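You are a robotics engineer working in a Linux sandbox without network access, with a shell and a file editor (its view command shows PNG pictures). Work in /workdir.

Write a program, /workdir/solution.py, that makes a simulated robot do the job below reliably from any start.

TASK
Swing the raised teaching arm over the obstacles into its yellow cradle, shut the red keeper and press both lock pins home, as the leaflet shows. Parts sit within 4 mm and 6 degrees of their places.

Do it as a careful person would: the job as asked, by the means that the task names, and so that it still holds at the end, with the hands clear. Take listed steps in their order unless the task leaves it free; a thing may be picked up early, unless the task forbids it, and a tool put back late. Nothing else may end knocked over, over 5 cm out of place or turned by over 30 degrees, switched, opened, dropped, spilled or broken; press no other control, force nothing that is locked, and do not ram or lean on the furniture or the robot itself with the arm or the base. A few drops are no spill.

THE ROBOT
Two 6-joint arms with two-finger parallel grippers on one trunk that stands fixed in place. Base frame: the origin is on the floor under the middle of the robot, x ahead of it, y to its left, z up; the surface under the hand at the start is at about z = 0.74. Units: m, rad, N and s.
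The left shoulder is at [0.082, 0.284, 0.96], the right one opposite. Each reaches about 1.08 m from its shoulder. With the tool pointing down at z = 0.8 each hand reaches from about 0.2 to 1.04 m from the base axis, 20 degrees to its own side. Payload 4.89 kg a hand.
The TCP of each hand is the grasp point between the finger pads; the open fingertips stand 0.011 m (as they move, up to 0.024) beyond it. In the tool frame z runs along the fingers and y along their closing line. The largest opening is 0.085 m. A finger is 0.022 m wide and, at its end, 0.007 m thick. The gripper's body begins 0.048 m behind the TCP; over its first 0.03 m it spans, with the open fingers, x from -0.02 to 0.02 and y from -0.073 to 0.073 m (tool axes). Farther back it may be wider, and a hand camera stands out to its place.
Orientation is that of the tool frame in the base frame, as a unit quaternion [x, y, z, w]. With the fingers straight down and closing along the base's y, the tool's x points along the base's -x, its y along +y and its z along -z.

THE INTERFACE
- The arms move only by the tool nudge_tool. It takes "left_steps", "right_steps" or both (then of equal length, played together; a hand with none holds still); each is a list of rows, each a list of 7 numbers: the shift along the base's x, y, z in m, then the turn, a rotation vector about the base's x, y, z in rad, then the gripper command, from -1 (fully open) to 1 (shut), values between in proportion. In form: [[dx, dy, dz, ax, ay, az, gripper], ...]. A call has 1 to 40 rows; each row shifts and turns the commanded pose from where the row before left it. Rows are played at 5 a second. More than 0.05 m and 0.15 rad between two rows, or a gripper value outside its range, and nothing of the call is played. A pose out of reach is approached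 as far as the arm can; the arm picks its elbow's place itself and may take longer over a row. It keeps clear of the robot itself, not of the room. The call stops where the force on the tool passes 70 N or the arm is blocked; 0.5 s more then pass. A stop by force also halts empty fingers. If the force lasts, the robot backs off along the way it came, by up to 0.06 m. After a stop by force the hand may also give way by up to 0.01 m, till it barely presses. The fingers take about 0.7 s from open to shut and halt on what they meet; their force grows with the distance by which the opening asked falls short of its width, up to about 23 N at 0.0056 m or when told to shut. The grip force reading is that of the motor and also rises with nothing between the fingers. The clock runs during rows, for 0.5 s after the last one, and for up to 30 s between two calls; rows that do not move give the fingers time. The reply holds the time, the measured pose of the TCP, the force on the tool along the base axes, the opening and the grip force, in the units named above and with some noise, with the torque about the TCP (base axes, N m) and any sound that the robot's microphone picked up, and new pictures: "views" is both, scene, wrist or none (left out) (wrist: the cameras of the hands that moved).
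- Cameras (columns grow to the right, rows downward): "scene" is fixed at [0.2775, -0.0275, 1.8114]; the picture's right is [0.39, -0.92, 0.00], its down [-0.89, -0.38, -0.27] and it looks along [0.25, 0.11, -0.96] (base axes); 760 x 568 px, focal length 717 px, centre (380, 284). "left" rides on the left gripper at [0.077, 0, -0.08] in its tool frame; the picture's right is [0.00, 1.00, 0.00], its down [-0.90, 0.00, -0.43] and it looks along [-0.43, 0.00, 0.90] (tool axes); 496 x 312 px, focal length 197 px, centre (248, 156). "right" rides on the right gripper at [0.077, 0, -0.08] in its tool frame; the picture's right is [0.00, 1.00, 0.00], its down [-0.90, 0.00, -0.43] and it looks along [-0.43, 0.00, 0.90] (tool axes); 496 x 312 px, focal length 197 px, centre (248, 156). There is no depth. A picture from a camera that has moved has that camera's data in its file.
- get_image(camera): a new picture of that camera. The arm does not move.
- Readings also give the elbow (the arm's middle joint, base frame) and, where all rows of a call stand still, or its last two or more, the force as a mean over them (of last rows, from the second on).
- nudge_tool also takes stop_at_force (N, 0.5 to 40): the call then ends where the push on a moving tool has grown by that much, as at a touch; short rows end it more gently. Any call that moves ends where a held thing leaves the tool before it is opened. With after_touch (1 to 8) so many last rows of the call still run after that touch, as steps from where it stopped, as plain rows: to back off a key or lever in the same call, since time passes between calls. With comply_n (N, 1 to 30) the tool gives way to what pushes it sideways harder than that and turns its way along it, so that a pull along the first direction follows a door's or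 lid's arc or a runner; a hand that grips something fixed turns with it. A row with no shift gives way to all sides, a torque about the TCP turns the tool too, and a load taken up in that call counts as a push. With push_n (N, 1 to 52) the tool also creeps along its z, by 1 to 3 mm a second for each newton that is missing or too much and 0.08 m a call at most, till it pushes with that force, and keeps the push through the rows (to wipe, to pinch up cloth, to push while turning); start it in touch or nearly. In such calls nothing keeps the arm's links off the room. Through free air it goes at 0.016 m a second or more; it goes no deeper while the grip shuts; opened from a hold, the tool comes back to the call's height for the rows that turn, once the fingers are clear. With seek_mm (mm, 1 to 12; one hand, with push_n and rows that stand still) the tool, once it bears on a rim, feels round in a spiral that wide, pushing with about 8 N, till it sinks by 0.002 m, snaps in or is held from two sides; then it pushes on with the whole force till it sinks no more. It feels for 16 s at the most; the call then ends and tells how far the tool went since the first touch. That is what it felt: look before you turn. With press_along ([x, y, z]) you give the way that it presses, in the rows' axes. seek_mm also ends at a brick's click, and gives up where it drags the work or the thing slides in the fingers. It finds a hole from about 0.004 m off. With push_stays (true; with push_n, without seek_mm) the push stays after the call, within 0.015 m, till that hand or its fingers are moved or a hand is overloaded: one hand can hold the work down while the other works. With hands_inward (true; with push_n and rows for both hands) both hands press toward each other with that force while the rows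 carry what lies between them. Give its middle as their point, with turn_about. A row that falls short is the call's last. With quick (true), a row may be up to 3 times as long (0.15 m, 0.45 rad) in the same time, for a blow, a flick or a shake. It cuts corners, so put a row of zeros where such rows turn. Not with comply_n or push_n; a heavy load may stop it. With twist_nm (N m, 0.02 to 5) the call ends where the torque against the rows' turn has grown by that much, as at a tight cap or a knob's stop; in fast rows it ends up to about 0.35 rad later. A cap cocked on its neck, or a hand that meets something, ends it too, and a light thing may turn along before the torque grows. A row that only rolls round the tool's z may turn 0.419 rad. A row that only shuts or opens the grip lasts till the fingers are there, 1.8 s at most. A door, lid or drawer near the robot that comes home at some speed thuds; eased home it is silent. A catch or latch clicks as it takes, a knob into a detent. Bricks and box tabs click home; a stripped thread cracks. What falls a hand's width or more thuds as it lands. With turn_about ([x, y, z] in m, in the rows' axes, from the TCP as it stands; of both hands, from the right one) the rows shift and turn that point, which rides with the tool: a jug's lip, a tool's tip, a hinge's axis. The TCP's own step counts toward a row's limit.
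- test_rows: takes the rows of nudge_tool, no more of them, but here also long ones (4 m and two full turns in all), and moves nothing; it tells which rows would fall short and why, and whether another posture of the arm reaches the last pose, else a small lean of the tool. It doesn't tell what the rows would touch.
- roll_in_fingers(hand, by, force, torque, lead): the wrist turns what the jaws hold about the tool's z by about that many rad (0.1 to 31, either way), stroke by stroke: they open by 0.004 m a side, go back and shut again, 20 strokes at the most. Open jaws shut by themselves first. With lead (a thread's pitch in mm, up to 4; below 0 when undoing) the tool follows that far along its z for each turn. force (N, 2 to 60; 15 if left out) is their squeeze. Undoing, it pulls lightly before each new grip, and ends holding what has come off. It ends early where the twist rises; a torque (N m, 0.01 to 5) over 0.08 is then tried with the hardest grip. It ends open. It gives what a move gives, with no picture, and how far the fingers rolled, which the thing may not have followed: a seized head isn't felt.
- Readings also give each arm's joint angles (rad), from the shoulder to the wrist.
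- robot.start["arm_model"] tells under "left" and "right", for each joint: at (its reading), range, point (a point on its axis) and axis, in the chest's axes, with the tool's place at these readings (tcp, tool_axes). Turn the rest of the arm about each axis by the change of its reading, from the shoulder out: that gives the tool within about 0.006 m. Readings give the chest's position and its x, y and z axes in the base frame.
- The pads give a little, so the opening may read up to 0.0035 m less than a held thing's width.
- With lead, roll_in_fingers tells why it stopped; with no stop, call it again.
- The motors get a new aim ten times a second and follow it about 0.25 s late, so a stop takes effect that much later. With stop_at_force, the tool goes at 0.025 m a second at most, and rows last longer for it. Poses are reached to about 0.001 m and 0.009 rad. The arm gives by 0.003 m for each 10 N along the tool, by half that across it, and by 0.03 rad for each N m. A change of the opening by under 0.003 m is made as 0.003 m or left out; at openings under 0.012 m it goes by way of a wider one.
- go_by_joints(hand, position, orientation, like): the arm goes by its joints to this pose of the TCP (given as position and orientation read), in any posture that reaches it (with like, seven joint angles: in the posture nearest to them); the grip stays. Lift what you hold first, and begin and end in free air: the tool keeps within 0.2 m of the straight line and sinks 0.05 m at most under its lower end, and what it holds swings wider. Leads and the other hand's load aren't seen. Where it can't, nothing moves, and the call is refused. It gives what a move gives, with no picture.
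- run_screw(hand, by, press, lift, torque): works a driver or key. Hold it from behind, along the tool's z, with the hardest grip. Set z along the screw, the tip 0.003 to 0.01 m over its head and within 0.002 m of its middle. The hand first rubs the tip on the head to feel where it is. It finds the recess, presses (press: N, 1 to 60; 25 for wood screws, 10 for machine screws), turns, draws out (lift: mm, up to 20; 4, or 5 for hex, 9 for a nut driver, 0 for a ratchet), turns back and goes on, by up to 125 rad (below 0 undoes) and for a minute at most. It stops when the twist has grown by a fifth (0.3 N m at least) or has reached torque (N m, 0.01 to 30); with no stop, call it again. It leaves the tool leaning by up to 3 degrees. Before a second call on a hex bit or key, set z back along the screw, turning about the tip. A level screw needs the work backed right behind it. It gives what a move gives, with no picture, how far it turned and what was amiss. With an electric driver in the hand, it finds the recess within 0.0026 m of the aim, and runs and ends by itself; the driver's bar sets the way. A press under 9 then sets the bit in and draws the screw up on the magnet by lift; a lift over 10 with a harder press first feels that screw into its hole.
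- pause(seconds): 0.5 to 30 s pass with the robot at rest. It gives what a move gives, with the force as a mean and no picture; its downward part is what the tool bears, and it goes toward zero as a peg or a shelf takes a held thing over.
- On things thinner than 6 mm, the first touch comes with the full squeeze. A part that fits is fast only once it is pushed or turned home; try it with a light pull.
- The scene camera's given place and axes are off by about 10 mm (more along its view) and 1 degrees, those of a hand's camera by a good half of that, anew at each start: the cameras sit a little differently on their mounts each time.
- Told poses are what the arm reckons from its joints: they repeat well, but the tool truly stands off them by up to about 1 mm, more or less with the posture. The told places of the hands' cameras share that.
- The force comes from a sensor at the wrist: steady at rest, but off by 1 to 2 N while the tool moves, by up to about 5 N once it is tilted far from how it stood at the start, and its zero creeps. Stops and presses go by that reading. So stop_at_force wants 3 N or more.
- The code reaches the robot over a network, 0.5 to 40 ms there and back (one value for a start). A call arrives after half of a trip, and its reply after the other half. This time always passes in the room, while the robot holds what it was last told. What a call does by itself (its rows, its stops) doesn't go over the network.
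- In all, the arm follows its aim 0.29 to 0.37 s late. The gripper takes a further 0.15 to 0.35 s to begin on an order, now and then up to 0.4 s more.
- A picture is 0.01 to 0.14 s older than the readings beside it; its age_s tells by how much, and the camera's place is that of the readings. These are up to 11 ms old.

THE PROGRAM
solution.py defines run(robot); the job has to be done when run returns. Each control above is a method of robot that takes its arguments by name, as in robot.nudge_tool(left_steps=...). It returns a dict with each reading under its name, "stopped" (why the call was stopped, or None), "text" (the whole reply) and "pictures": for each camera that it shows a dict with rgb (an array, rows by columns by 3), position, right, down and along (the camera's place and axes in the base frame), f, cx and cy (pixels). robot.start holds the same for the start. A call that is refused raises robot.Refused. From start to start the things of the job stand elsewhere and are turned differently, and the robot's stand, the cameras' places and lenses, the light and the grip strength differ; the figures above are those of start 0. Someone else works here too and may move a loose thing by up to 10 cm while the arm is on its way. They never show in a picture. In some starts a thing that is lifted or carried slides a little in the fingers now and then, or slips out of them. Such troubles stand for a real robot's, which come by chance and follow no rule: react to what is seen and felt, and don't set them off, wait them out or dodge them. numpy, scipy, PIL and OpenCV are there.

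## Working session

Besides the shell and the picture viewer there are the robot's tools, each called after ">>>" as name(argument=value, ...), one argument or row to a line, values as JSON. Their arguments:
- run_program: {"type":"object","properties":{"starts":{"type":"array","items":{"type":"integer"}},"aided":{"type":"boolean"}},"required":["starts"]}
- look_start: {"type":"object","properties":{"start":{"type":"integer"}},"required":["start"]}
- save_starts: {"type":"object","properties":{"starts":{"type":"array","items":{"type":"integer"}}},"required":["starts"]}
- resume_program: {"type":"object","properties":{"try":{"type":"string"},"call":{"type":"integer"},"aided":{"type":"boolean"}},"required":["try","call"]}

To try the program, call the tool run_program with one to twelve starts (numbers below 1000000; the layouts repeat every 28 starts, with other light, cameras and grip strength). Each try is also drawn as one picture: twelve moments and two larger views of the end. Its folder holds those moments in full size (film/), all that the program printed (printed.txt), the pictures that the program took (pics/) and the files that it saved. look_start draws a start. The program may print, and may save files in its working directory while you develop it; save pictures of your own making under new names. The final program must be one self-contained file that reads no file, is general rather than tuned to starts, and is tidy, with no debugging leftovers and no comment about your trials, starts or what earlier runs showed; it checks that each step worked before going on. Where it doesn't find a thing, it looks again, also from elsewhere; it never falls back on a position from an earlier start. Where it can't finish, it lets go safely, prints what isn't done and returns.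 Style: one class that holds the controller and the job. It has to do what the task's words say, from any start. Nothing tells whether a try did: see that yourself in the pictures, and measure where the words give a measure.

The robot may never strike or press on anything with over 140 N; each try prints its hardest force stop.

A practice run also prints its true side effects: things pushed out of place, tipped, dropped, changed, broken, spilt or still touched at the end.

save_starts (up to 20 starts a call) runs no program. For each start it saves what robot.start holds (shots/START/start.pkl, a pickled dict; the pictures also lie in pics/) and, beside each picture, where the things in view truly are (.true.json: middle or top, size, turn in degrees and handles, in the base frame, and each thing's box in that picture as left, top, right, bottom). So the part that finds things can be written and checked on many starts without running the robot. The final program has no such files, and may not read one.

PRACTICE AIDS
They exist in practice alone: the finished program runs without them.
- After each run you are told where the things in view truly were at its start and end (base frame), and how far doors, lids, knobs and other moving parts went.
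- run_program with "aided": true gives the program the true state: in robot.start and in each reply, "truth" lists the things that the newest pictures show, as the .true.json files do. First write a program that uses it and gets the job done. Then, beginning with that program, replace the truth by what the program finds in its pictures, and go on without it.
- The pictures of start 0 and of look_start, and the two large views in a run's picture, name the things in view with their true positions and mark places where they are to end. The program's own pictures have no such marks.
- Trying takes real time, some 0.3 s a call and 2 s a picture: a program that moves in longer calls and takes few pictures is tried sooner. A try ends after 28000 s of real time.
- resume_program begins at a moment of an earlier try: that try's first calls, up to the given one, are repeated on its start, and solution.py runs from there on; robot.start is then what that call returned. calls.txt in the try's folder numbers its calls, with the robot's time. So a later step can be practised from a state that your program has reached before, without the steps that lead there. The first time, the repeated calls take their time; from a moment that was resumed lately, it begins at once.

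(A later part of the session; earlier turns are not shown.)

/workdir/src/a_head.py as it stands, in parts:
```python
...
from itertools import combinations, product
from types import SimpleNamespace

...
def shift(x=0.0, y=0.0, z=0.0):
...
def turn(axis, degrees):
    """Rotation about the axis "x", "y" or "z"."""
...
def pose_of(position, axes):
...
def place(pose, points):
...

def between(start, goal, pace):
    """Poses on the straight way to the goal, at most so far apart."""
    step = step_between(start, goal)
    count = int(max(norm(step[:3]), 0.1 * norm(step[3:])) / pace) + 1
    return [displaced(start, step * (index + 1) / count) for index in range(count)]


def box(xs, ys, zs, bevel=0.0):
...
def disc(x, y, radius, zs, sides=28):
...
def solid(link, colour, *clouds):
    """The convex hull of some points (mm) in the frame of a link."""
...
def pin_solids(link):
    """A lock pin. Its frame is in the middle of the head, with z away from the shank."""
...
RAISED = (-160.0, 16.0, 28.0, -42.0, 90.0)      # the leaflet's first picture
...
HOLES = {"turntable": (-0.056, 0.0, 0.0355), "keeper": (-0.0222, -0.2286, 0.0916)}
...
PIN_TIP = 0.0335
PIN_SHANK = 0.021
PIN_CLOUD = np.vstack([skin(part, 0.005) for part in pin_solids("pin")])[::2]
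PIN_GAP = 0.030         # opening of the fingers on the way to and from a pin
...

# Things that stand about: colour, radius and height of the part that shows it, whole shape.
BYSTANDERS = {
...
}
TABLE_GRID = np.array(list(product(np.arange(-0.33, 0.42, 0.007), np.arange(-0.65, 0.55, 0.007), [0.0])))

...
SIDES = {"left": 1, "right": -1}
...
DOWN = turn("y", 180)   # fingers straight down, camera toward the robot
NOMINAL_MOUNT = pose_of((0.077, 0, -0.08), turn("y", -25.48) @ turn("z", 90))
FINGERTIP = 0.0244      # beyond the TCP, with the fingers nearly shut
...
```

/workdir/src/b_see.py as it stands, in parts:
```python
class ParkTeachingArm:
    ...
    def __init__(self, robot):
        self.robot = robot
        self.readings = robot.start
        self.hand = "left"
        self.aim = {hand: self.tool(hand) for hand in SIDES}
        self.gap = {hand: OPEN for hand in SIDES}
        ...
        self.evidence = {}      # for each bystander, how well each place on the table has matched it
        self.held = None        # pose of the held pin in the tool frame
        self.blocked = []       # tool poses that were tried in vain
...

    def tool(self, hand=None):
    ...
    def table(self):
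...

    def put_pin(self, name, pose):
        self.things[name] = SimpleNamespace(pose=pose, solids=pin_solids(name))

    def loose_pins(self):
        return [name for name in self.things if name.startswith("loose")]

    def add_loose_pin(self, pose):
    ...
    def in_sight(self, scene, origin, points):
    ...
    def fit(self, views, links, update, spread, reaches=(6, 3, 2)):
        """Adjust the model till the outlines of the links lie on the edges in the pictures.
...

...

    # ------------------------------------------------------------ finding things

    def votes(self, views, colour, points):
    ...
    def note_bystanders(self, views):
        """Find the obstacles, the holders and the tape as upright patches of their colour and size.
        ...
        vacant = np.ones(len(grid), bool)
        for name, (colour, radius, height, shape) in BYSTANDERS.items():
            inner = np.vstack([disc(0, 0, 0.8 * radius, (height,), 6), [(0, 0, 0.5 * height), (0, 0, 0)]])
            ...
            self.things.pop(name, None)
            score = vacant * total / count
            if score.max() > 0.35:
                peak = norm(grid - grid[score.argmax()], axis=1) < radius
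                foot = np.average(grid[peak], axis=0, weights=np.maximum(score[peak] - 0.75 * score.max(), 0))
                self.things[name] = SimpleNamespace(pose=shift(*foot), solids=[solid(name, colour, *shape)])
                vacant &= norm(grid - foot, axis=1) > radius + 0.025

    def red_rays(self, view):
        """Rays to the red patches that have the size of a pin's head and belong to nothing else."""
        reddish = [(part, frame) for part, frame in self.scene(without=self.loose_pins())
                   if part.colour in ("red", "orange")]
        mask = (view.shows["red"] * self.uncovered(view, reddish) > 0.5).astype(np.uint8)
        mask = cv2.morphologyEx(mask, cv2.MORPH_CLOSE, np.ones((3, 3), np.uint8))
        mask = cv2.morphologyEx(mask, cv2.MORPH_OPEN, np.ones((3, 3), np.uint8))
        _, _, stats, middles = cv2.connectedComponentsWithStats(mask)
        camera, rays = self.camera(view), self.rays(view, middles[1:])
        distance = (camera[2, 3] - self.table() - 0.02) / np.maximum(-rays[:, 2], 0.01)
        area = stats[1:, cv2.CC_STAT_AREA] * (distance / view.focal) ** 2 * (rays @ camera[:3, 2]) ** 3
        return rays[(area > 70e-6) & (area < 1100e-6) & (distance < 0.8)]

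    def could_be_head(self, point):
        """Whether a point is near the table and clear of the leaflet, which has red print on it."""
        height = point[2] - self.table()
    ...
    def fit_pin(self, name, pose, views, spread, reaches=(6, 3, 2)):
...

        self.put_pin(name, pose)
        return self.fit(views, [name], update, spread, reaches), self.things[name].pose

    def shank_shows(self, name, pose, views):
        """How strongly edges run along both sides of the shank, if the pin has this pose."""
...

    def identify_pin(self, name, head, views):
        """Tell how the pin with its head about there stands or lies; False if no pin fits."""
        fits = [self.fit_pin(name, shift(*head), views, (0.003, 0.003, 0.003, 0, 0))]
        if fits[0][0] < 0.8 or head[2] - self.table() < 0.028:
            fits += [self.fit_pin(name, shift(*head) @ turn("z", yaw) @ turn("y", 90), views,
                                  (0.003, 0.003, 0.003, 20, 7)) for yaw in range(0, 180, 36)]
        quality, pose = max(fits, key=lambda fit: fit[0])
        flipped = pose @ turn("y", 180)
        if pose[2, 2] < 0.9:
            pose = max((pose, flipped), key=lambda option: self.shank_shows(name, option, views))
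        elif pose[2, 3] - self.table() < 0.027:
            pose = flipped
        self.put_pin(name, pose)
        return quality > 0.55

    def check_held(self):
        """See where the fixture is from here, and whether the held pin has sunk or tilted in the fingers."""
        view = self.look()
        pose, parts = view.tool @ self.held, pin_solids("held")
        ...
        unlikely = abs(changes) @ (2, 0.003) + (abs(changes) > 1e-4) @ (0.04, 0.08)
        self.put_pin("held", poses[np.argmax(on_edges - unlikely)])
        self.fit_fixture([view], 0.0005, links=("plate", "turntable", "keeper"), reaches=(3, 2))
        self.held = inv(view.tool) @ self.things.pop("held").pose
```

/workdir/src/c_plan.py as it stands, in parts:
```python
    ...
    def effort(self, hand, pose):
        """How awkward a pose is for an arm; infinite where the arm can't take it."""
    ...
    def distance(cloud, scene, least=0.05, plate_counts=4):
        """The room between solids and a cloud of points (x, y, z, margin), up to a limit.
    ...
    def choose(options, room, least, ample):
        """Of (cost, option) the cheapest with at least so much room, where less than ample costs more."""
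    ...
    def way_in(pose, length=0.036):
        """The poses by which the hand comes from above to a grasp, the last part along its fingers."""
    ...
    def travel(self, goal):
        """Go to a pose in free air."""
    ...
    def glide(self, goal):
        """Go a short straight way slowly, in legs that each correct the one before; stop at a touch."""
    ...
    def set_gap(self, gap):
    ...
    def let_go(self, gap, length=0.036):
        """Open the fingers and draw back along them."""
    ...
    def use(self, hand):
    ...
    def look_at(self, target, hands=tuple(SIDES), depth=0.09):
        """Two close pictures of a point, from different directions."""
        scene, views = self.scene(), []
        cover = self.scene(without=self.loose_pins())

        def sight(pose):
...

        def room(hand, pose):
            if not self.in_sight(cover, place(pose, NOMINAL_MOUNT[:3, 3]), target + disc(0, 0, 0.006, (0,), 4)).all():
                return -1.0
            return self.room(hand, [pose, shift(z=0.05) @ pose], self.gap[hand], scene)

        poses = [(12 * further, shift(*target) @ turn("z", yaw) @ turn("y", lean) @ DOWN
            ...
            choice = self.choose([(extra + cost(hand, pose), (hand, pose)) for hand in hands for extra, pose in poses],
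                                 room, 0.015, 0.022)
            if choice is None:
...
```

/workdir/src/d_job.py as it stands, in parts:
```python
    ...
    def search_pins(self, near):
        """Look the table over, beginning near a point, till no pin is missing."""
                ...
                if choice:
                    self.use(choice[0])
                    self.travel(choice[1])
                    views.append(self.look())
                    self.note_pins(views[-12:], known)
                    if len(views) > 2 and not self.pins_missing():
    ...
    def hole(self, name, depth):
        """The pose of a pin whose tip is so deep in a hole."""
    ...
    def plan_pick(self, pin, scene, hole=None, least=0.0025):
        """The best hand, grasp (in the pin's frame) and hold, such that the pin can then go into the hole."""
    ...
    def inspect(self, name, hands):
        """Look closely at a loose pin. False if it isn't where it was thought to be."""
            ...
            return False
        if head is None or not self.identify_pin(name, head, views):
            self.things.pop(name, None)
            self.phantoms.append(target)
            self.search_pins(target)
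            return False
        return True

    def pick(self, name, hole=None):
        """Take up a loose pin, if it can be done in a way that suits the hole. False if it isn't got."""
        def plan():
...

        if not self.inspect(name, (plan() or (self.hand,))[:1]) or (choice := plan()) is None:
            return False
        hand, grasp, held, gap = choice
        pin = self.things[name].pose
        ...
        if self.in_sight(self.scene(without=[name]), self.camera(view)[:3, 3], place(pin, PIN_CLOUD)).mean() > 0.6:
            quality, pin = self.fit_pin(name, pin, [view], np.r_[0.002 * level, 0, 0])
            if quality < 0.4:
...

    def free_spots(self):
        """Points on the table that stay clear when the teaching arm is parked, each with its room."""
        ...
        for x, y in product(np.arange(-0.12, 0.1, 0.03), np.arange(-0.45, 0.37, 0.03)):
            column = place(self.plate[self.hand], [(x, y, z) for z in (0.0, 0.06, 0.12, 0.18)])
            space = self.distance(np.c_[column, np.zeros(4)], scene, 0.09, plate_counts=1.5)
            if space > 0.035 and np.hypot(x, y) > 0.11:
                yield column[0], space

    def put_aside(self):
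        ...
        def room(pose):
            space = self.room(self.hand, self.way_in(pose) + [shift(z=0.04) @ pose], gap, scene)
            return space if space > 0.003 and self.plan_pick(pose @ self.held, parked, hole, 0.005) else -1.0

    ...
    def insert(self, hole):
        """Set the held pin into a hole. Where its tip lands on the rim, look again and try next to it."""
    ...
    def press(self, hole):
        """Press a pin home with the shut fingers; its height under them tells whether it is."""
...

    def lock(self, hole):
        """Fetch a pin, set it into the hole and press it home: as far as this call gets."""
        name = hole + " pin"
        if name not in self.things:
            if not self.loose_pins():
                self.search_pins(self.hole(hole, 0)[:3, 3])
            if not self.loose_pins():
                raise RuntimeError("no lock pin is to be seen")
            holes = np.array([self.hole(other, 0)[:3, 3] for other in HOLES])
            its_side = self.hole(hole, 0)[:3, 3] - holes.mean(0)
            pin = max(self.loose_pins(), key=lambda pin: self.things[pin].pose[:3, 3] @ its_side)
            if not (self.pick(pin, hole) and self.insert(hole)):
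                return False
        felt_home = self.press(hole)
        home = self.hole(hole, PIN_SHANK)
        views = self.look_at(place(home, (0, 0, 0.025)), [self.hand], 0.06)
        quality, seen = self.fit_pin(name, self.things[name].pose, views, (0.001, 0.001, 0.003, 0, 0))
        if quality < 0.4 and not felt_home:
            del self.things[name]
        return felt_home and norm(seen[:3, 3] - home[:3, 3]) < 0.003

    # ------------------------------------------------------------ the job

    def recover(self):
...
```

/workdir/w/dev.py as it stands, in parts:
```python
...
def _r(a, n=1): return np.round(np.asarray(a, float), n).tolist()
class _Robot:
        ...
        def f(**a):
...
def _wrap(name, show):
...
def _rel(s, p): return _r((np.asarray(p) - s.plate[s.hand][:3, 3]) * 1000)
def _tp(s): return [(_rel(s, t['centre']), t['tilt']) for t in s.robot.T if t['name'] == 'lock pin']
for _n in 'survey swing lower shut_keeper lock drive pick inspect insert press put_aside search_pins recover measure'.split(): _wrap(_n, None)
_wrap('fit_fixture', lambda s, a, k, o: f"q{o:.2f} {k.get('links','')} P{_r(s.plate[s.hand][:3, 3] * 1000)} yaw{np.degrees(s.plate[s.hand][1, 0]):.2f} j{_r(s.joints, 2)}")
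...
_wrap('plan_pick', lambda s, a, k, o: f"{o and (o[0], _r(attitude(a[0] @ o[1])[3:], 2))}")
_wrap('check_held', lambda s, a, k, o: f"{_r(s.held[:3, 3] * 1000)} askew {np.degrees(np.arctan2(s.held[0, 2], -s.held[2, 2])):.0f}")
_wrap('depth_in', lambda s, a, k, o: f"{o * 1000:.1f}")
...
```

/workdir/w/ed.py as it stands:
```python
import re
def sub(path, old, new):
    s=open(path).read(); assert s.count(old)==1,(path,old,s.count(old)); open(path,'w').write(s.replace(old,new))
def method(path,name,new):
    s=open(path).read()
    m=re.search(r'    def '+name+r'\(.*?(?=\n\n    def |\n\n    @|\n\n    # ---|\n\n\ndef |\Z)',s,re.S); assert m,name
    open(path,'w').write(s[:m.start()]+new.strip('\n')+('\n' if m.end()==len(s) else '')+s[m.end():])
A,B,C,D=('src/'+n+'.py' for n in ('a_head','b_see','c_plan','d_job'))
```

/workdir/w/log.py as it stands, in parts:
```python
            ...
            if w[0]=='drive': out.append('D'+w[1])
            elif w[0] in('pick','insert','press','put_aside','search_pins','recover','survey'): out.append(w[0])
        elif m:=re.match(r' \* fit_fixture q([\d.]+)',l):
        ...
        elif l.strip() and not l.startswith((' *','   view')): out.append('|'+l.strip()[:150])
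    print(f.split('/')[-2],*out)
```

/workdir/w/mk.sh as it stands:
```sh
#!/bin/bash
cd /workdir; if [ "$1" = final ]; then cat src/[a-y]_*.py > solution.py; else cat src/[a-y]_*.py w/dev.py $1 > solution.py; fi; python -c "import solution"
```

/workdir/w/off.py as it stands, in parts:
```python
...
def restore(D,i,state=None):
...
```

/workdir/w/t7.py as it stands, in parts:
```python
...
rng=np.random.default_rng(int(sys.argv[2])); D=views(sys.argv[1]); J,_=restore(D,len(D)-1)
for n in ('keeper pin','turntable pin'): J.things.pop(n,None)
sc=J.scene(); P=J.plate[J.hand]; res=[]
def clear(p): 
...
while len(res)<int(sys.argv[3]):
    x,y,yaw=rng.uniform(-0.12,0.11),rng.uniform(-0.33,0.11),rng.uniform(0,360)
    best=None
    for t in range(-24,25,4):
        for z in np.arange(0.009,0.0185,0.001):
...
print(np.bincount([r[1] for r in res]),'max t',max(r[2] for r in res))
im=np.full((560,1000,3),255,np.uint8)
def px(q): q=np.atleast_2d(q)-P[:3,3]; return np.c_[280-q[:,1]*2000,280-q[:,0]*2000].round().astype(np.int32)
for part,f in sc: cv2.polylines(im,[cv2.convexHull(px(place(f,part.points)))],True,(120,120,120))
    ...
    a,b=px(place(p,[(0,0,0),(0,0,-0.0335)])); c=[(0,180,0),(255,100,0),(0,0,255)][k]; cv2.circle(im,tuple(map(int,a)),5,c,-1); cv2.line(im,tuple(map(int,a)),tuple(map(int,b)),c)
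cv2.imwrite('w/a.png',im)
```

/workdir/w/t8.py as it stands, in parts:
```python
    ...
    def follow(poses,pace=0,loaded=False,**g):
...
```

View /workdir/w/a.png

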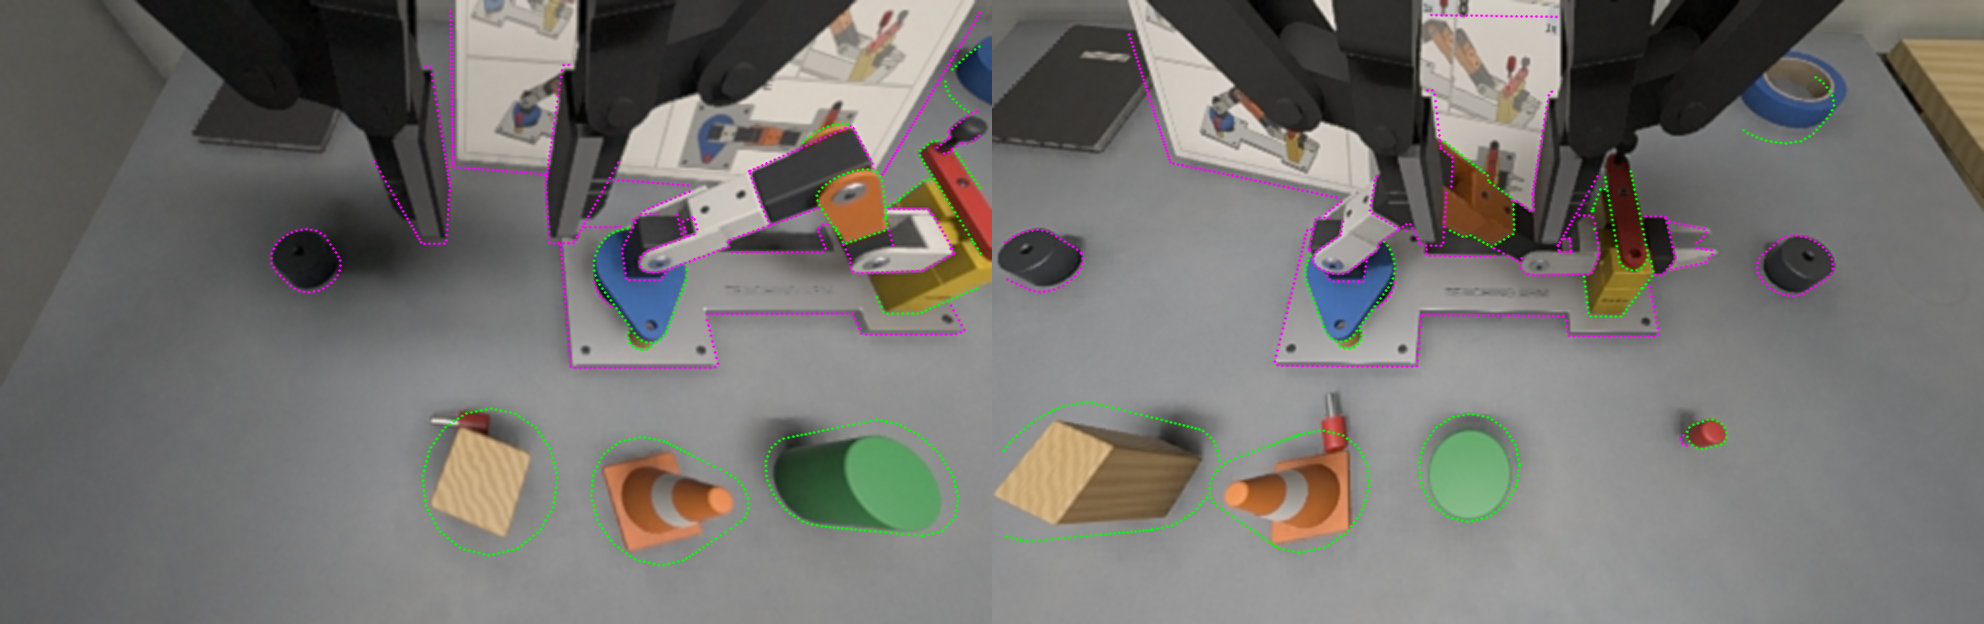

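```bash
cd /workdir && python - <<'E'
exec(open('w/ed.py').read())
s=open(A).read()
a=s.index('# Things that stand about'); b=s.index('TABLE_GRID')
s=s[:a]+'''# Things that stand about: colour, radius and height of the patch that shows it, convex pieces.
BYSTANDERS = {
    "cylinder": ("green", 0.026, 0.070, [disc(0, 0, 26, (0, 70))]),
    "cone": ("orange", 0.028, 0.006, [box((-28, 28), (-28, 28), (0, 6)),
                                      np.vstack([disc(0, 0, 23, (6,)), disc(0, 0, 7, (105,))])]),
    "pillar": ("wood", 0.028, 0.085, [box((-22.5, 22.5), (-22.5, 22.5), (0, 85))]),
    "tape": ("blue", 0.058, 0.025, [disc(0, 0, 56, (0, 25))]),
    "holder": ("black", 0.024, 0.027, [disc(0, 0, 24, (0, 27))]),
    "other holder": ("black", 0.024, 0.027, [disc(0, 0, 24, (0, 27))]),
}
'''+s[b:]
open(A,'w').write(s)
sub(B,'''            self.things.pop(name, None)
            score = vacant * total / count
            if score.max() > 0.35:
                peak = norm(grid - grid[score.argmax()], axis=1) < radius
                foot = np.average(grid[peak], axis=0, weights=np.maximum(score[peak] - 0.75 * score.max(), 0))
                self.things[name] = SimpleNamespace(pose=shift(*foot), solids=[solid(name, colour, *shape)])
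                vacant &= norm(grid - foot, axis=1) > radius + 0.025
''','''            score = vacant * total / count
            if score.max() > 0.35:
                peak = norm(grid - grid[score.argmax()], axis=1) < radius
                foot = np.average(grid[peak], axis=0, weights=np.maximum(score[peak] - 0.75 * score.max(), 0))
                vacant &= norm(grid - foot, axis=1) > radius + 0.025
                if name not in self.well_fitted or norm(self.things[name].pose[:3, 3] - foot) > 0.6 * radius:
                    self.fit_bystander(name, foot, views)

    def fit_bystander(self, name, foot, views):
        """Fit the true shape of a bystander; where that fails, keep clear of it all round."""
        colour, _, _, pieces = BYSTANDERS[name]
        solids = [solid(name, colour, piece) for piece in pieces]
        quality, pose = max((self.fit_thing(solids, shift(*foot) @ turn("z", yaw), views, (0.006, 0.006, 0, 0, 0, 15),
                                            (10, 5, 2)) for yaw in (0, 30, 60)), key=itemgetter(0))
        if quality > 0.6:
            self.well_fitted.add(name)
        else:
            self.well_fitted.discard(name)
            widened = np.vstack(pieces) * (1.2, 1.2, 1.02)
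            pose, solids = shift(*foot), [solid(name, colour, *(place(turn("z", yaw), widened) for yaw in (0, 30, 60)))]
        self.things[name] = SimpleNamespace(pose=pose, solids=solids)
''')
sub(B,"for name, (colour, radius, height, shape) in BYSTANDERS.items():","for name, (colour, radius, height, _) in BYSTANDERS.items():")
sub(B,'''        self.held = None        # pose''','''        self.well_fitted = set()
        self.held = None        # pose''')
method(B,'fit_pin','''
    def fit_pin(self, name, pose, views, shift_by, turn_by=(0, 0)):
        return self.fit_thing(pin_solids(name), pose, views, np.r_[np.broadcast_to(shift_by, 3), turn_by, 0])
''')
sub(B,'''    # ------------------------------------------------------------ finding things
''','''    def fit_thing(self, solids, pose, views, spread, reaches=(6, 3, 2)):
        """Fit a thing from this pose on, by shifts along and turns about its axes: quality and pose."""
        thing = self.things[solids[0].link] = SimpleNamespace(pose=pose, solids=solids)

        def update(change):
            thing.pose = pose @ shift(*change[:3]) @ turn("x", change[3]) @ turn("y", change[4]) @ turn("z", change[5])

        return self.fit(views, [solids[0].link], update, spread, reaches), thing.pose

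    # ------------------------------------------------------------ finding things
''')
method(B,'identify_pin','''
    def identify_pin(self, name, head, views):
        """Tell how the pin with its head about there stands or lies; False if no pin fits."""
        quality, pose = self.fit_pin(name, shift(*head), views, 0.003)
        if quality < 0.8 or abs(pose[2, 3] - self.table() - PIN_TIP) > 0.003:
            leaning = [turn("z", yaw) @ turn("y", tilt) for tilt, end in ((90, 180), (45, 360))
                       for yaw in range(0, end, 36)]
            fits = [self.fit_pin(name, shift(*head) @ axes, views, 0.003, (15, 10)) for axes in leaning + [np.eye(4)]]
            fits = [(good, each @ turn("y", flip)) for good, each in fits + [(quality, pose)] for flip in (0, 180)]

            def credit(fit):
                sunk = max(self.table() - 0.003 - place(fit[1], PIN_CLOUD)[:, 2].min(), 0)
                return fit[0] + 0.05 * self.shank_shows(name, fit[1], views) - 50 * sunk

            quality, pose = max(fits, key=credit)
        self.put_pin(name, pose)
        return quality > 0.55
''')
sub(D,"self.fit_pin(name, pin, [view], np.r_[0.002 * level, 0, 0])","self.fit_pin(name, pin, [view], 0.002 * level)")
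sub(B,'''    def put_pin(self, name, pose):
        self.things[name] = SimpleNamespace(pose=pose, solids=pin_solids(name))
''','''    def put_pin(self, name, pose):
        """Enter a pin into the model, rolled about its axis so that its y is level."""
        x, y, z = pose[:3, 2]
        axes = turn("z", np.degrees(np.arctan2(y, x))) @ turn("y", np.degrees(np.arctan2(np.hypot(x, y), z)))
        self.things[name] = SimpleNamespace(pose=pose_of(pose[:3, 3], axes), solids=pin_solids(name))
''')
sub(B,'''        self.put_pin(name, pose)
        scene, evidence = self.scene(), 0.0
''','''        self.put_pin(name, pose)
        scene, pose, evidence = self.scene(), self.things[name].pose, 0.0
''')
sub(B,'''        self.put_pin("held", poses[np.argmax(on_edges - unlikely)])
''','''        self.held = inv(view.tool) @ poses[np.argmax(on_edges - unlikely)]
        self.put_pin("held", view.tool @ self.held)
''')
sub(B,'''        self.held = inv(view.tool) @ self.things.pop("held").pose
''','''        del self.things["held"]
''')
# looking: hidden parts cost, but don't forbid
sub(C,'''            if not self.in_sight(cover, place(pose, NOMINAL_MOUNT[:3, 3]), target + disc(0, 0, 0.006, (0,), 4)).all():
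                return -1.0
            return self.room(hand, [pose, shift(z=0.05) @ pose], self.gap[hand], scene)
''','''            """The share of the target's surroundings that shows from a pose, if that is free."""
            shown = self.in_sight(cover, place(pose, NOMINAL_MOUNT[:3, 3]), around).mean()
            return shown * (shown > 0 and self.room(hand, [pose, shift(z=0.05) @ pose], self.gap[hand], scene) > 0.016)
''')
sub(C,'''        def room(hand, pose):
            """The share''','''        def outlook(hand, pose):
            """The share''')
sub(C,"room, 0.015, 0.022)","outlook, 0.1, 1.0)")
sub(C,'''        cover = self.scene(without=self.loose_pins())
''','''        cover = self.scene(without=[name for name in self.things if "pin" in name])
        around = target + np.vstack([disc(0, 0, 0.006, (0, 0.004), 4), disc(0, 0, 0.018, (0,), 6)])
''')
sub(D,'''        if not self.inspect(name, (plan() or (self.hand,))[:1]) or (choice := plan()) is None:
            return False
''','''        choice = plan()
        if not self.inspect(name, choice[:1] if choice else tuple(SIDES)):
            return False
        choice = plan()
        if choice is None:
            if hole:
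                self.sweep(name)
            return False
''')
sub(D,'''    def free_spots(self):''','''    def elbow_room(self, point, scene):
        """How far from everything a point is, and the air above it."""
        column = [(*point[:2], point[2] + z, 0) for z in (0.0, 0.06, 0.12)]
        return self.distance(np.array(column), scene, 0.09, plate_counts=1.5)

    def plan_sweep(self, pin, scene):
        """A hand, a pose of its shut fingers behind a pin and a stroke that pushes the pin into the open."""
        cloud, middle = place(pin, PIN_CLOUD), place(pin, (0, 0, -0.004))

        def clearance(moved):
            return self.distance(np.c_[cloud + moved + (0, 0, 0.002), np.zeros(len(cloud))], scene, 0.001, 1)

        options = []
        for heading, length in product(np.radians(range(0, 360, 20)), (0.02, 0.045)):
            way = np.array([np.cos(heading), np.sin(heading), 0])
            if min(clearance(share * length * way) for share in (0.25, 0.5, 0.75, 1)) < clearance(0) - 0.002:
                continue
            lane = cloud[abs(np.cross(cloud - middle, way)[:, 2]) < 0.015]
            cost = -60 * self.elbow_room(middle + length * way, scene)
            for yaw, lean, roll in product(range(0, 360, 30), (0, 25, -25, 55, -55), (0, 25, -25)):
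                pose = shift(*middle) @ turn("z", yaw) @ turn("y", lean) @ turn("x", roll) @ DOWN @ shift(z=-FINGERTIP)
                tips = place(pose, box((-0.011, 0.011), (-0.008, 0.008), (FINGERTIP - 0.01, FINGERTIP)))
                back = ((tips @ way).max() - (lane @ way).min() + 0.004) * way
                pose = shift(*-back) @ shift(z=pin[2, 3] - 0.006 - tips[:, 2].min()) @ pose
                if pose[:3, 2] @ way > -0.3:
                    options += [(cost + self.effort(hand, pose), (hand, pose, (length + 0.004) * way)) for hand in SIDES]

        def room(hand, pose, stroke):
            poses = [shift(*share * stroke) @ pose for share in (0, 0.5, 1)]
            if self.room(hand, poses[:1], 0.0, scene) < 0.002:
                return -1.0
            return self.room(hand, poses + self.way_in(poses[0]) + self.way_in(poses[-1]), 0.0, scene)

        return self.choose(options, room, 0.002, 0.004)

    def sweep(self, name):
        """Push a pin that no hand can grasp some way out of its corner."""
        pin = self.things[name].pose
        choice = self.plan_sweep(pin, self.scene(without=[name]))
        if choice is None:
            raise RuntimeError("a pin lies where no hand can get at it")
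        hand, pose, stroke = choice
        self.use(hand)
        self.set_gap(0.0)
        self.travel(pose @ shift(z=-0.036))
        self.glide(pose)
        self.follow([shift(*stroke) @ pose], pace=0.002, stop_at_force=5)
        self.blocked.append(pose)
        self.put_pin(name, shift(*(self.tool() - pose)[:2, 3]) @ pin)
        self.let_go(0.0)

    def free_spots(self):''')
sub(D,'''            column = place(self.plate[self.hand], [(x, y, z) for z in (0.0, 0.06, 0.12, 0.18)])
            space = self.distance(np.c_[column, np.zeros(4)], scene, 0.09, plate_counts=1.5)
            if space > 0.035 and np.hypot(x, y) > 0.11:
                yield column[0], space
''','''            spot = place(self.plate[self.hand], (x, y, 0))
            space = self.elbow_room(spot, scene)
            if space > 0.035 and np.hypot(x, y) > 0.11:
                yield spot, space
''')
sub(C,'''            self.use(choice[0])
            self.travel(choice[1])
''','''            self.use(choice[0])
            self.travel(choice[1])
            self.set_gap(max(self.gap[self.hand], PIN_GAP))
''')
sub(D,"self.plan_pick(pose @ self.held, parked, hole, 0.005)","self.plan_pick(levelled(pose @ self.held), parked, hole, 0.005)")
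sub(B,'''        """Enter a pin into the model, rolled about its axis so that its y is level."""
        x, y, z = pose[:3, 2]
        axes = turn("z", np.degrees(np.arctan2(y, x))) @ turn("y", np.degrees(np.arctan2(np.hypot(x, y), z)))
        self.things[name] = SimpleNamespace(pose=pose_of(pose[:3, 3], axes), solids=pin_solids(name))
''','''        self.things[name] = SimpleNamespace(pose=levelled(pose), solids=pin_solids(name))
''')
sub(A,'''def between(start''','''def levelled(pose):
    """The pose rolled about its z so that its y is level."""
    x, y, z = pose[:3, 2]
    heading, tilt = np.degrees([np.arctan2(y, x), np.arctan2(np.hypot(x, y), z)])
    return pose_of(pose[:3, 3], turn("z", heading) @ turn("y", tilt))


def between(start''')
method(D,'lock','''
    def lock(self, hole):
        """Fetch a pin, set it into the hole and press it home: as far as this call gets."""
        name, home = hole + " pin", self.hole(hole, PIN_SHANK)[:3, 3]
        if name not in self.things:
            if not self.loose_pins():
                self.search_pins(home)
            if not self.loose_pins():
                raise RuntimeError("no lock pin is to be seen")
            its_side = home - np.mean([self.hole(other, PIN_SHANK)[:3, 3] for other in HOLES], axis=0)
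            pin = max(self.loose_pins(), key=lambda pin: self.things[pin].pose[:3, 3] @ its_side)
            if not (self.pick(pin, hole) and self.insert(hole)):
                return False
        felt_home = self.press(hole) or self.press(hole)
        views = self.look_at(home + (0, 0, 0.02), [self.hand], 0.06)
        quality, seen = self.fit_pin(name, self.things[name].pose, views, (0.001, 0.001, 0.003))
        if felt_home and norm(seen[:3, 3] - home) < 0.003:
            return True
        if quality < 0.4 or seen[2, 3] - home[2] > 0.009:
            del self.things[name]
            self.add_loose_pin(seen)
        return False
''')
sub('w/dev.py',"put_aside search_pins","put_aside sweep search_pins")
sub('w/dev.py',"_wrap('check_held',","_wrap('fit_bystander', lambda s, a, k, o: f\"{a[0]} {a[0] in s.well_fitted} {_rel(s, s.things[a[0]].pose[:3, 3])[:2]}\" if a[0] != 'tape' else None)\n_wrap('identify_pin', lambda s, a, k, o: f\"{o} mid{_rel(s, place(s.things[a[0]].pose, (0, 0, -0.0105)))} axis{_r(s.things[a[0]].pose[:3, 2], 2)} true {_tp(s)}\")\n_wrap('check_held',")
sub('w/log.py',"'put_aside',","'put_aside','sweep',")
E
cat > w/t9.py <<'E'
exec(open('w/off.py').read())
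for r in sorted(glob.glob('runs/0*/views.pkl')):
    r=r.split('/')[1]
    if not r.startswith(tuple(sys.argv[1:])): continue
    D=views(r); k=next(i for i,d in enumerate(D) if 'cone' in d['things'])
    J,_=restore(D,k); J.joints=np.array(RAISED); t=time.time(); J.things={'leaflet':J.things['leaflet']}
    Q={}; f=J.fit_thing
    def g(s,*a): o=f(s,*a); Q[s[0].link]=max(Q.get(s[0].link,0),o[0]); return o
    J.fit_thing=g
    J.note_bystanders([restore(D,i,k)[1] for i in range(k)]); P=J.plate[J.hand]
    print(r,f'{time.time()-t:.0f}s',*[f"{n[:4]} {Q[n]:.2f} {((J.things[n].pose-P)[:2,3]*1000).round().astype(int)}"+(f" {np.degrees(np.arctan2(J.things[n].pose[1,0],J.things[n].pose[0,0]))%90:.0f}" if n in('cone','pillar') else '') for n in Q])
E
python w/t9.py 010 011
```

```text
Traceback (most recent call last):
  File "/workdir/w/t9.py", line 10, in <module>
    J.note_bystanders([restore(D,i,k)[1] for i in range(k)]); P=J.plate[J.hand]
    ~~~~~~~~~~~~~~~~~^^^^^^^^^^^^^^^^^^^^^^^^^^^^^^^^^^^^^^^
  File "<string>", line 592, in note_bystanders
  File "<string>", line 599, in fit_bystander
NameError: name 'itemgetter' is not defined
```

```bash
cd /workdir && sed -i 's/^from types import SimpleNamespace/from operator import itemgetter\n&/' src/a_head.py && python w/t9.py 010 011
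```

```text
010_start1 3s cyli 0.88 [-170 -110] cone 0.66 [-180   10] 12 pill 0.91 [-170  130] 71 tape 0.87 [ 278 -499] hold 0.92 [  20 -419] othe 0.09 [-281   80]
010_start12 3s cyli 0.89 [-170 -110] cone 0.60 [-180   10] 0 pill 0.91 [-170  130] 71 tape 0.86 [ 279 -499] hold 0.90 [  20 -419] othe 0.16 [185 417]
010_start13 3s cyli 0.88 [-170 -110] cone 0.66 [-180   10] 12 pill 0.89 [-169  130] 71 tape 0.89 [ 278 -499] hold 0.85 [  20 -419] othe 0.33 [372 407]
010_start17 3s cyli 0.76 [-170 -110] cone 0.62 [-180   10] 13 pill 0.88 [-169  130] 71 tape 0.93 [ 279 -500] hold 0.91 [  19 -419] othe 0.57 [ 15 299]
010_start18 3s cyli 0.89 [-169 -110] cone 0.62 [-180    9] 13 pill 0.92 [-170  130] 71 tape 0.88 [ 279 -500] hold 0.91 [  20 -419] othe 0.49 [ 19 303]
010_start2 3s cyli 0.91 [-170 -110] cone 0.64 [-180   10] 13 pill 0.93 [-170  130] 71 tape 0.91 [ 280 -499] hold 0.92 [  20 -419] othe 0.15 [187 421]
011_start11 3s cyli 0.90 [-170 -110] cone 0.63 [-180   10] 12 pill 0.88 [-170  130] 71 tape 0.95 [ 279 -500] hold 0.87 [  20 -419] othe 0.43 [ 13 298]
011_start12 3s cyli 0.91 [-170 -110] cone 0.64 [-180   10] 12 pill 0.90 [-169  130] 71 tape 0.86 [ 278 -500] hold 0.90 [  19 -419] othe 0.16 [186 417]
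011_start16 3s cyli 0.92 [-170 -110] cone 0.71 [-180   10] 12 pill 0.93 [-169  130] 71 tape 0.94 [ 279 -500] hold 0.87 [  20 -420] othe 0.18 [185 420]
011_start18 3s cyli 0.87 [-169 -110] cone 0.62 [-180   10] 13 pill 0.93 [-170  130] 71 tape 0.89 [ 279 -499] hold 0.91 [  20 -419] othe 0.48 [ 19 303]
011_start19 3s cyli 0.84 [-170 -110] cone 0.63 [-180   11] 12 pill 0.85 [-170  130] 72 hold 0.84 [  19 -419] othe 0.46 [ 21 299]
011_start25 2s cyli 0.87 [-170 -110] cone 0.67 [-180   11] 13 pill 0.89 [-170  130] 71 tape 0.91 [ 279 -499] hold 0.93 [  19 -419] othe 0.57 [ 15 299]
011_start7 3s cyli 0.75 [-170 -110] cone 0.63 [-180   10] 12 pill 0.90 [-170  130] 72 tape 0.87 [ 279 -499] hold 0.91 [  20 -419] othe 0.66 [ 20 300]
011_start9 3s cyli 0.92 [-170 -111] cone 0.70 [-180    9] 13 pill 0.89 [-170  129] 71 tape 0.91 [ 278 -500] hold 0.90 [  19 -420] othe 0.60 [ 17 300]
```

```bash
cd /workdir && cat > w/t10.py <<'E'
exec(open('w/off.py').read())
for r in ('010_start12','011_start9'):
    D=views(r); k=12; J,_=restore(D,k); J.joints=np.array(RAISED); V=[restore(D,i,k)[1] for i in range(k)]; P=J.plate[J.hand]
    for h,r0,r1 in ((6,23,7),(6,21,7),(6,22,6),(6,21,6),(6,21,5),(6,20,5),(4,21,6),(8,21,6),(6,23,5)):
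        S=[solid('cone','orange',box((-28,28),(-28,28),(0,h))),solid('cone','orange',disc(0,0,r0,(h,)),disc(0,0,r1,(105,)))]
        o=[J.fit_thing(S,P@shift(-.18,.01)@turn('z',y),V,(0.006,0.006,0,0,0,15),(10,5,2)) for y in (0,30)]
        print(h,r0,r1,[(round(float(q),2),round(np.degrees(np.arcsin(p[1,0])))) for q,p in o],end='; ')
    print()
E
python w/t10.py
```

```text
6 23 7 [(0.59, 12), (0.59, 12)]; 6 21 7 [(0.64, 12), (0.64, 12)]; 6 22 6 [(0.69, 12), (0.71, 12)]; 6 21 6 [(0.66, 12), (0.67, 12)]; 6 21 5 [(0.7, 12), (0.68, 12)]; 6 20 5 [(0.66, 12), (0.68, 12)]; 4 21 6 [(0.72, 12), (0.72, 12)]; 8 21 6 [(0.65, 12), (0.65, 12)]; 6 23 5 [(0.7, 12), (0.71, 12)]; 
6 23 7 [(0.69, 13), (0.7, 13)]; 6 21 7 [(0.71, 12), (0.7, 12)]; 6 22 6 [(0.76, 12), (0.76, 13)]; 6 21 6 [(0.76, 12), (0.75, 12)]; 6 21 5 [(0.73, 12), (0.72, 12)]; 6 20 5 [(0.71, 12), (0.7, 12)]; 4 21 6 [(0.76, 12), (0.77, 12)]; 8 21 6 [(0.72, 12), (0.71, 12)]; 6 23 5 [(0.77, 12), (0.77, 12)]; 
```

```bash
cd /workdir && cat > w/t10.py <<'E'
exec(open('w/off.py').read())
import scipy; print(scipy.__version__, np.__version__, cv2.__version__)
D=views('010_start12'); k=12; J,_=restore(D,k); J.joints=np.array(RAISED); V=[restore(D,i,k)[1] for i in range(k)]; P=J.plate[J.hand]
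J.things={'leaflet':J.things['leaflet']}
ls=least_squares
def least_squares(*a,**k):
    o=ls(*a,**k)
    if list(J.things)[-1]=='cone': print(o.x,o.nfev,o.status,round(o.cost))
    return o
J.note_bystanders(V)
E
python w/t10.py
```

```text
1.16.1 2.3.5 4.12.0
[ 0.03 -0.03  0.    0.    0.    0.83] 4 2 376
[-0.01  0.08  0.    0.    0.    0.78] 6 2 206
[-0.04  0.14  0.    0.    0.    0.8 ] 8 2 98
[ 0.03 -0.13  0.    0.    0.   -1.03] 5 2 676
[ 0.02  0.07  0.    0.    0.   -1.25] 7 2 206
[ 0.04  0.14  0.    0.    0.   -1.19] 9 2 97
[-0.1  -0.23  0.    0.    0.    1.03] 9 2 1688
[-0.13 -0.24  0.    0.    0.    2.12] 7 2 359
[-0.04 -0.04  0.    0.    0.    2.77] 8 2 77
```

```bash
cd /workdir && python - <<'E'
exec(open('w/ed.py').read())
sub(A,'''[box((-28, 28), (-28, 28), (0, 6)),
                                      np.vstack([disc(0, 0, 23, (6,)), disc(0, 0, 7, (105,))])]),''','''[box((-28, 28), (-28, 28), (0, 5)),
                                      np.vstack([disc(0, 0, 22, (5,)), disc(0, 0, 6, (105,))])]),''')
sub(B,"(10, 5, 2)) for yaw","(10, 6, 3, 2)) for yaw")
sub(B,'''        if quality > 0.6:
            self.well_fitted.add''','''        if quality > 0.55:
            self.well_fitted.add''')
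s=open('w/t7.py').read()
s=s.replace("sc=J.scene();","""for n,x,y,a in (('cylinder',-.17,-.11,0),('cone',-.18,.01,12),('pillar',-.17,.13,70)): J.things[n]=SimpleNamespace(pose=J.plate[J.hand]@shift(x,y)@turn('z',a),solids=[solid(n,BYSTANDERS[n][0],p) for p in BYSTANDERS[n][3]])
sc=J.scene();""").replace("rng.uniform(-0.12,0.11),rng.uniform(-0.33,0.11)","rng.uniform(-0.19,0.1),rng.uniform(-0.31,0.17)").replace("280-q[:,1]*2000,280-q[:,0]*2000","380-q[:,1]*1800,220-q[:,0]*1800").replace("(560,1000,3)","(620,1000,3)")
s=s.replace("    for t in range(-24,25,4):","    for t in sorted(range(-24,25,6),key=abs):\n        if best and best[0]<P[2,3]+0.0091: break")
s=s.replace("cv2.imwrite('w/a.png',im)","cv2.imwrite(sys.argv[4],im)")
open('w/t7.py','w').write(s)
E
(python w/t7.py 011_start9 0 260 w/a.png & python w/t7.py 011_start18 1 260 w/b.png; wait); python -c "
import cv2,numpy as np; cv2.imwrite('w/a.png',np.hstack([cv2.imread('w/a.png'),cv2.imread('w/b.png')]))"
```

```text
[240  14   6] max t 15.358166217803955
[226  29   5] max t 15.749138593673706
```

View /workdir/w/a.png

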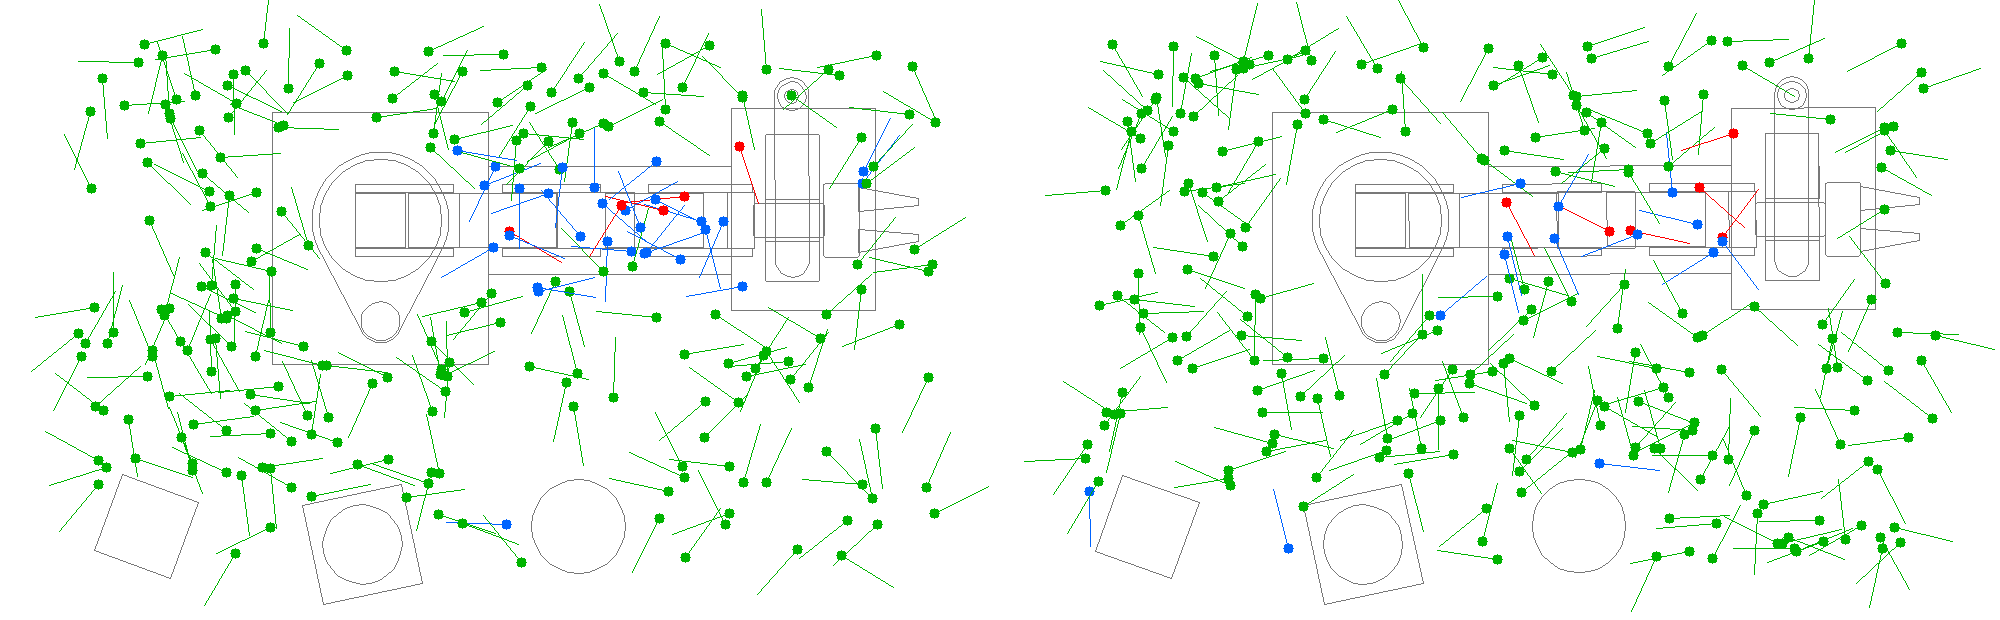

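```bash
cd /workdir && python w/t8.py 011_start16 | head -3; w/mk.sh w/x_drop.py; python - <<'E'
s=open('/workdir/w/log.py').read()
s=s.replace("    print(f.split('/')[-2],*out)","    t=' '.join(out).replace('Trying again, as ','').replace('The teaching arm is parked and locked.','DONE')\n    t=re.sub(r'( .{4,120}?)\\1{2,}',lambda m:f' ({m[1].strip()})x{len(m[0])//len(m[1])}',t)\n    print(f.split('/')[-2],t)")
open('/workdir/w/log.py','w').write(s)
E
```

```text
011_start16 ERR RuntimeError('there is no free place for the pin') 5.494351863861084
011_start16 [100.  79.] True 0.2s left True -> [ 60. 120.   4.] top 0.06 0.9s
011_start16 [100.  31.] False 0.1s left True -> [ 60. 120.   4.] top 0.06 0.8s
```

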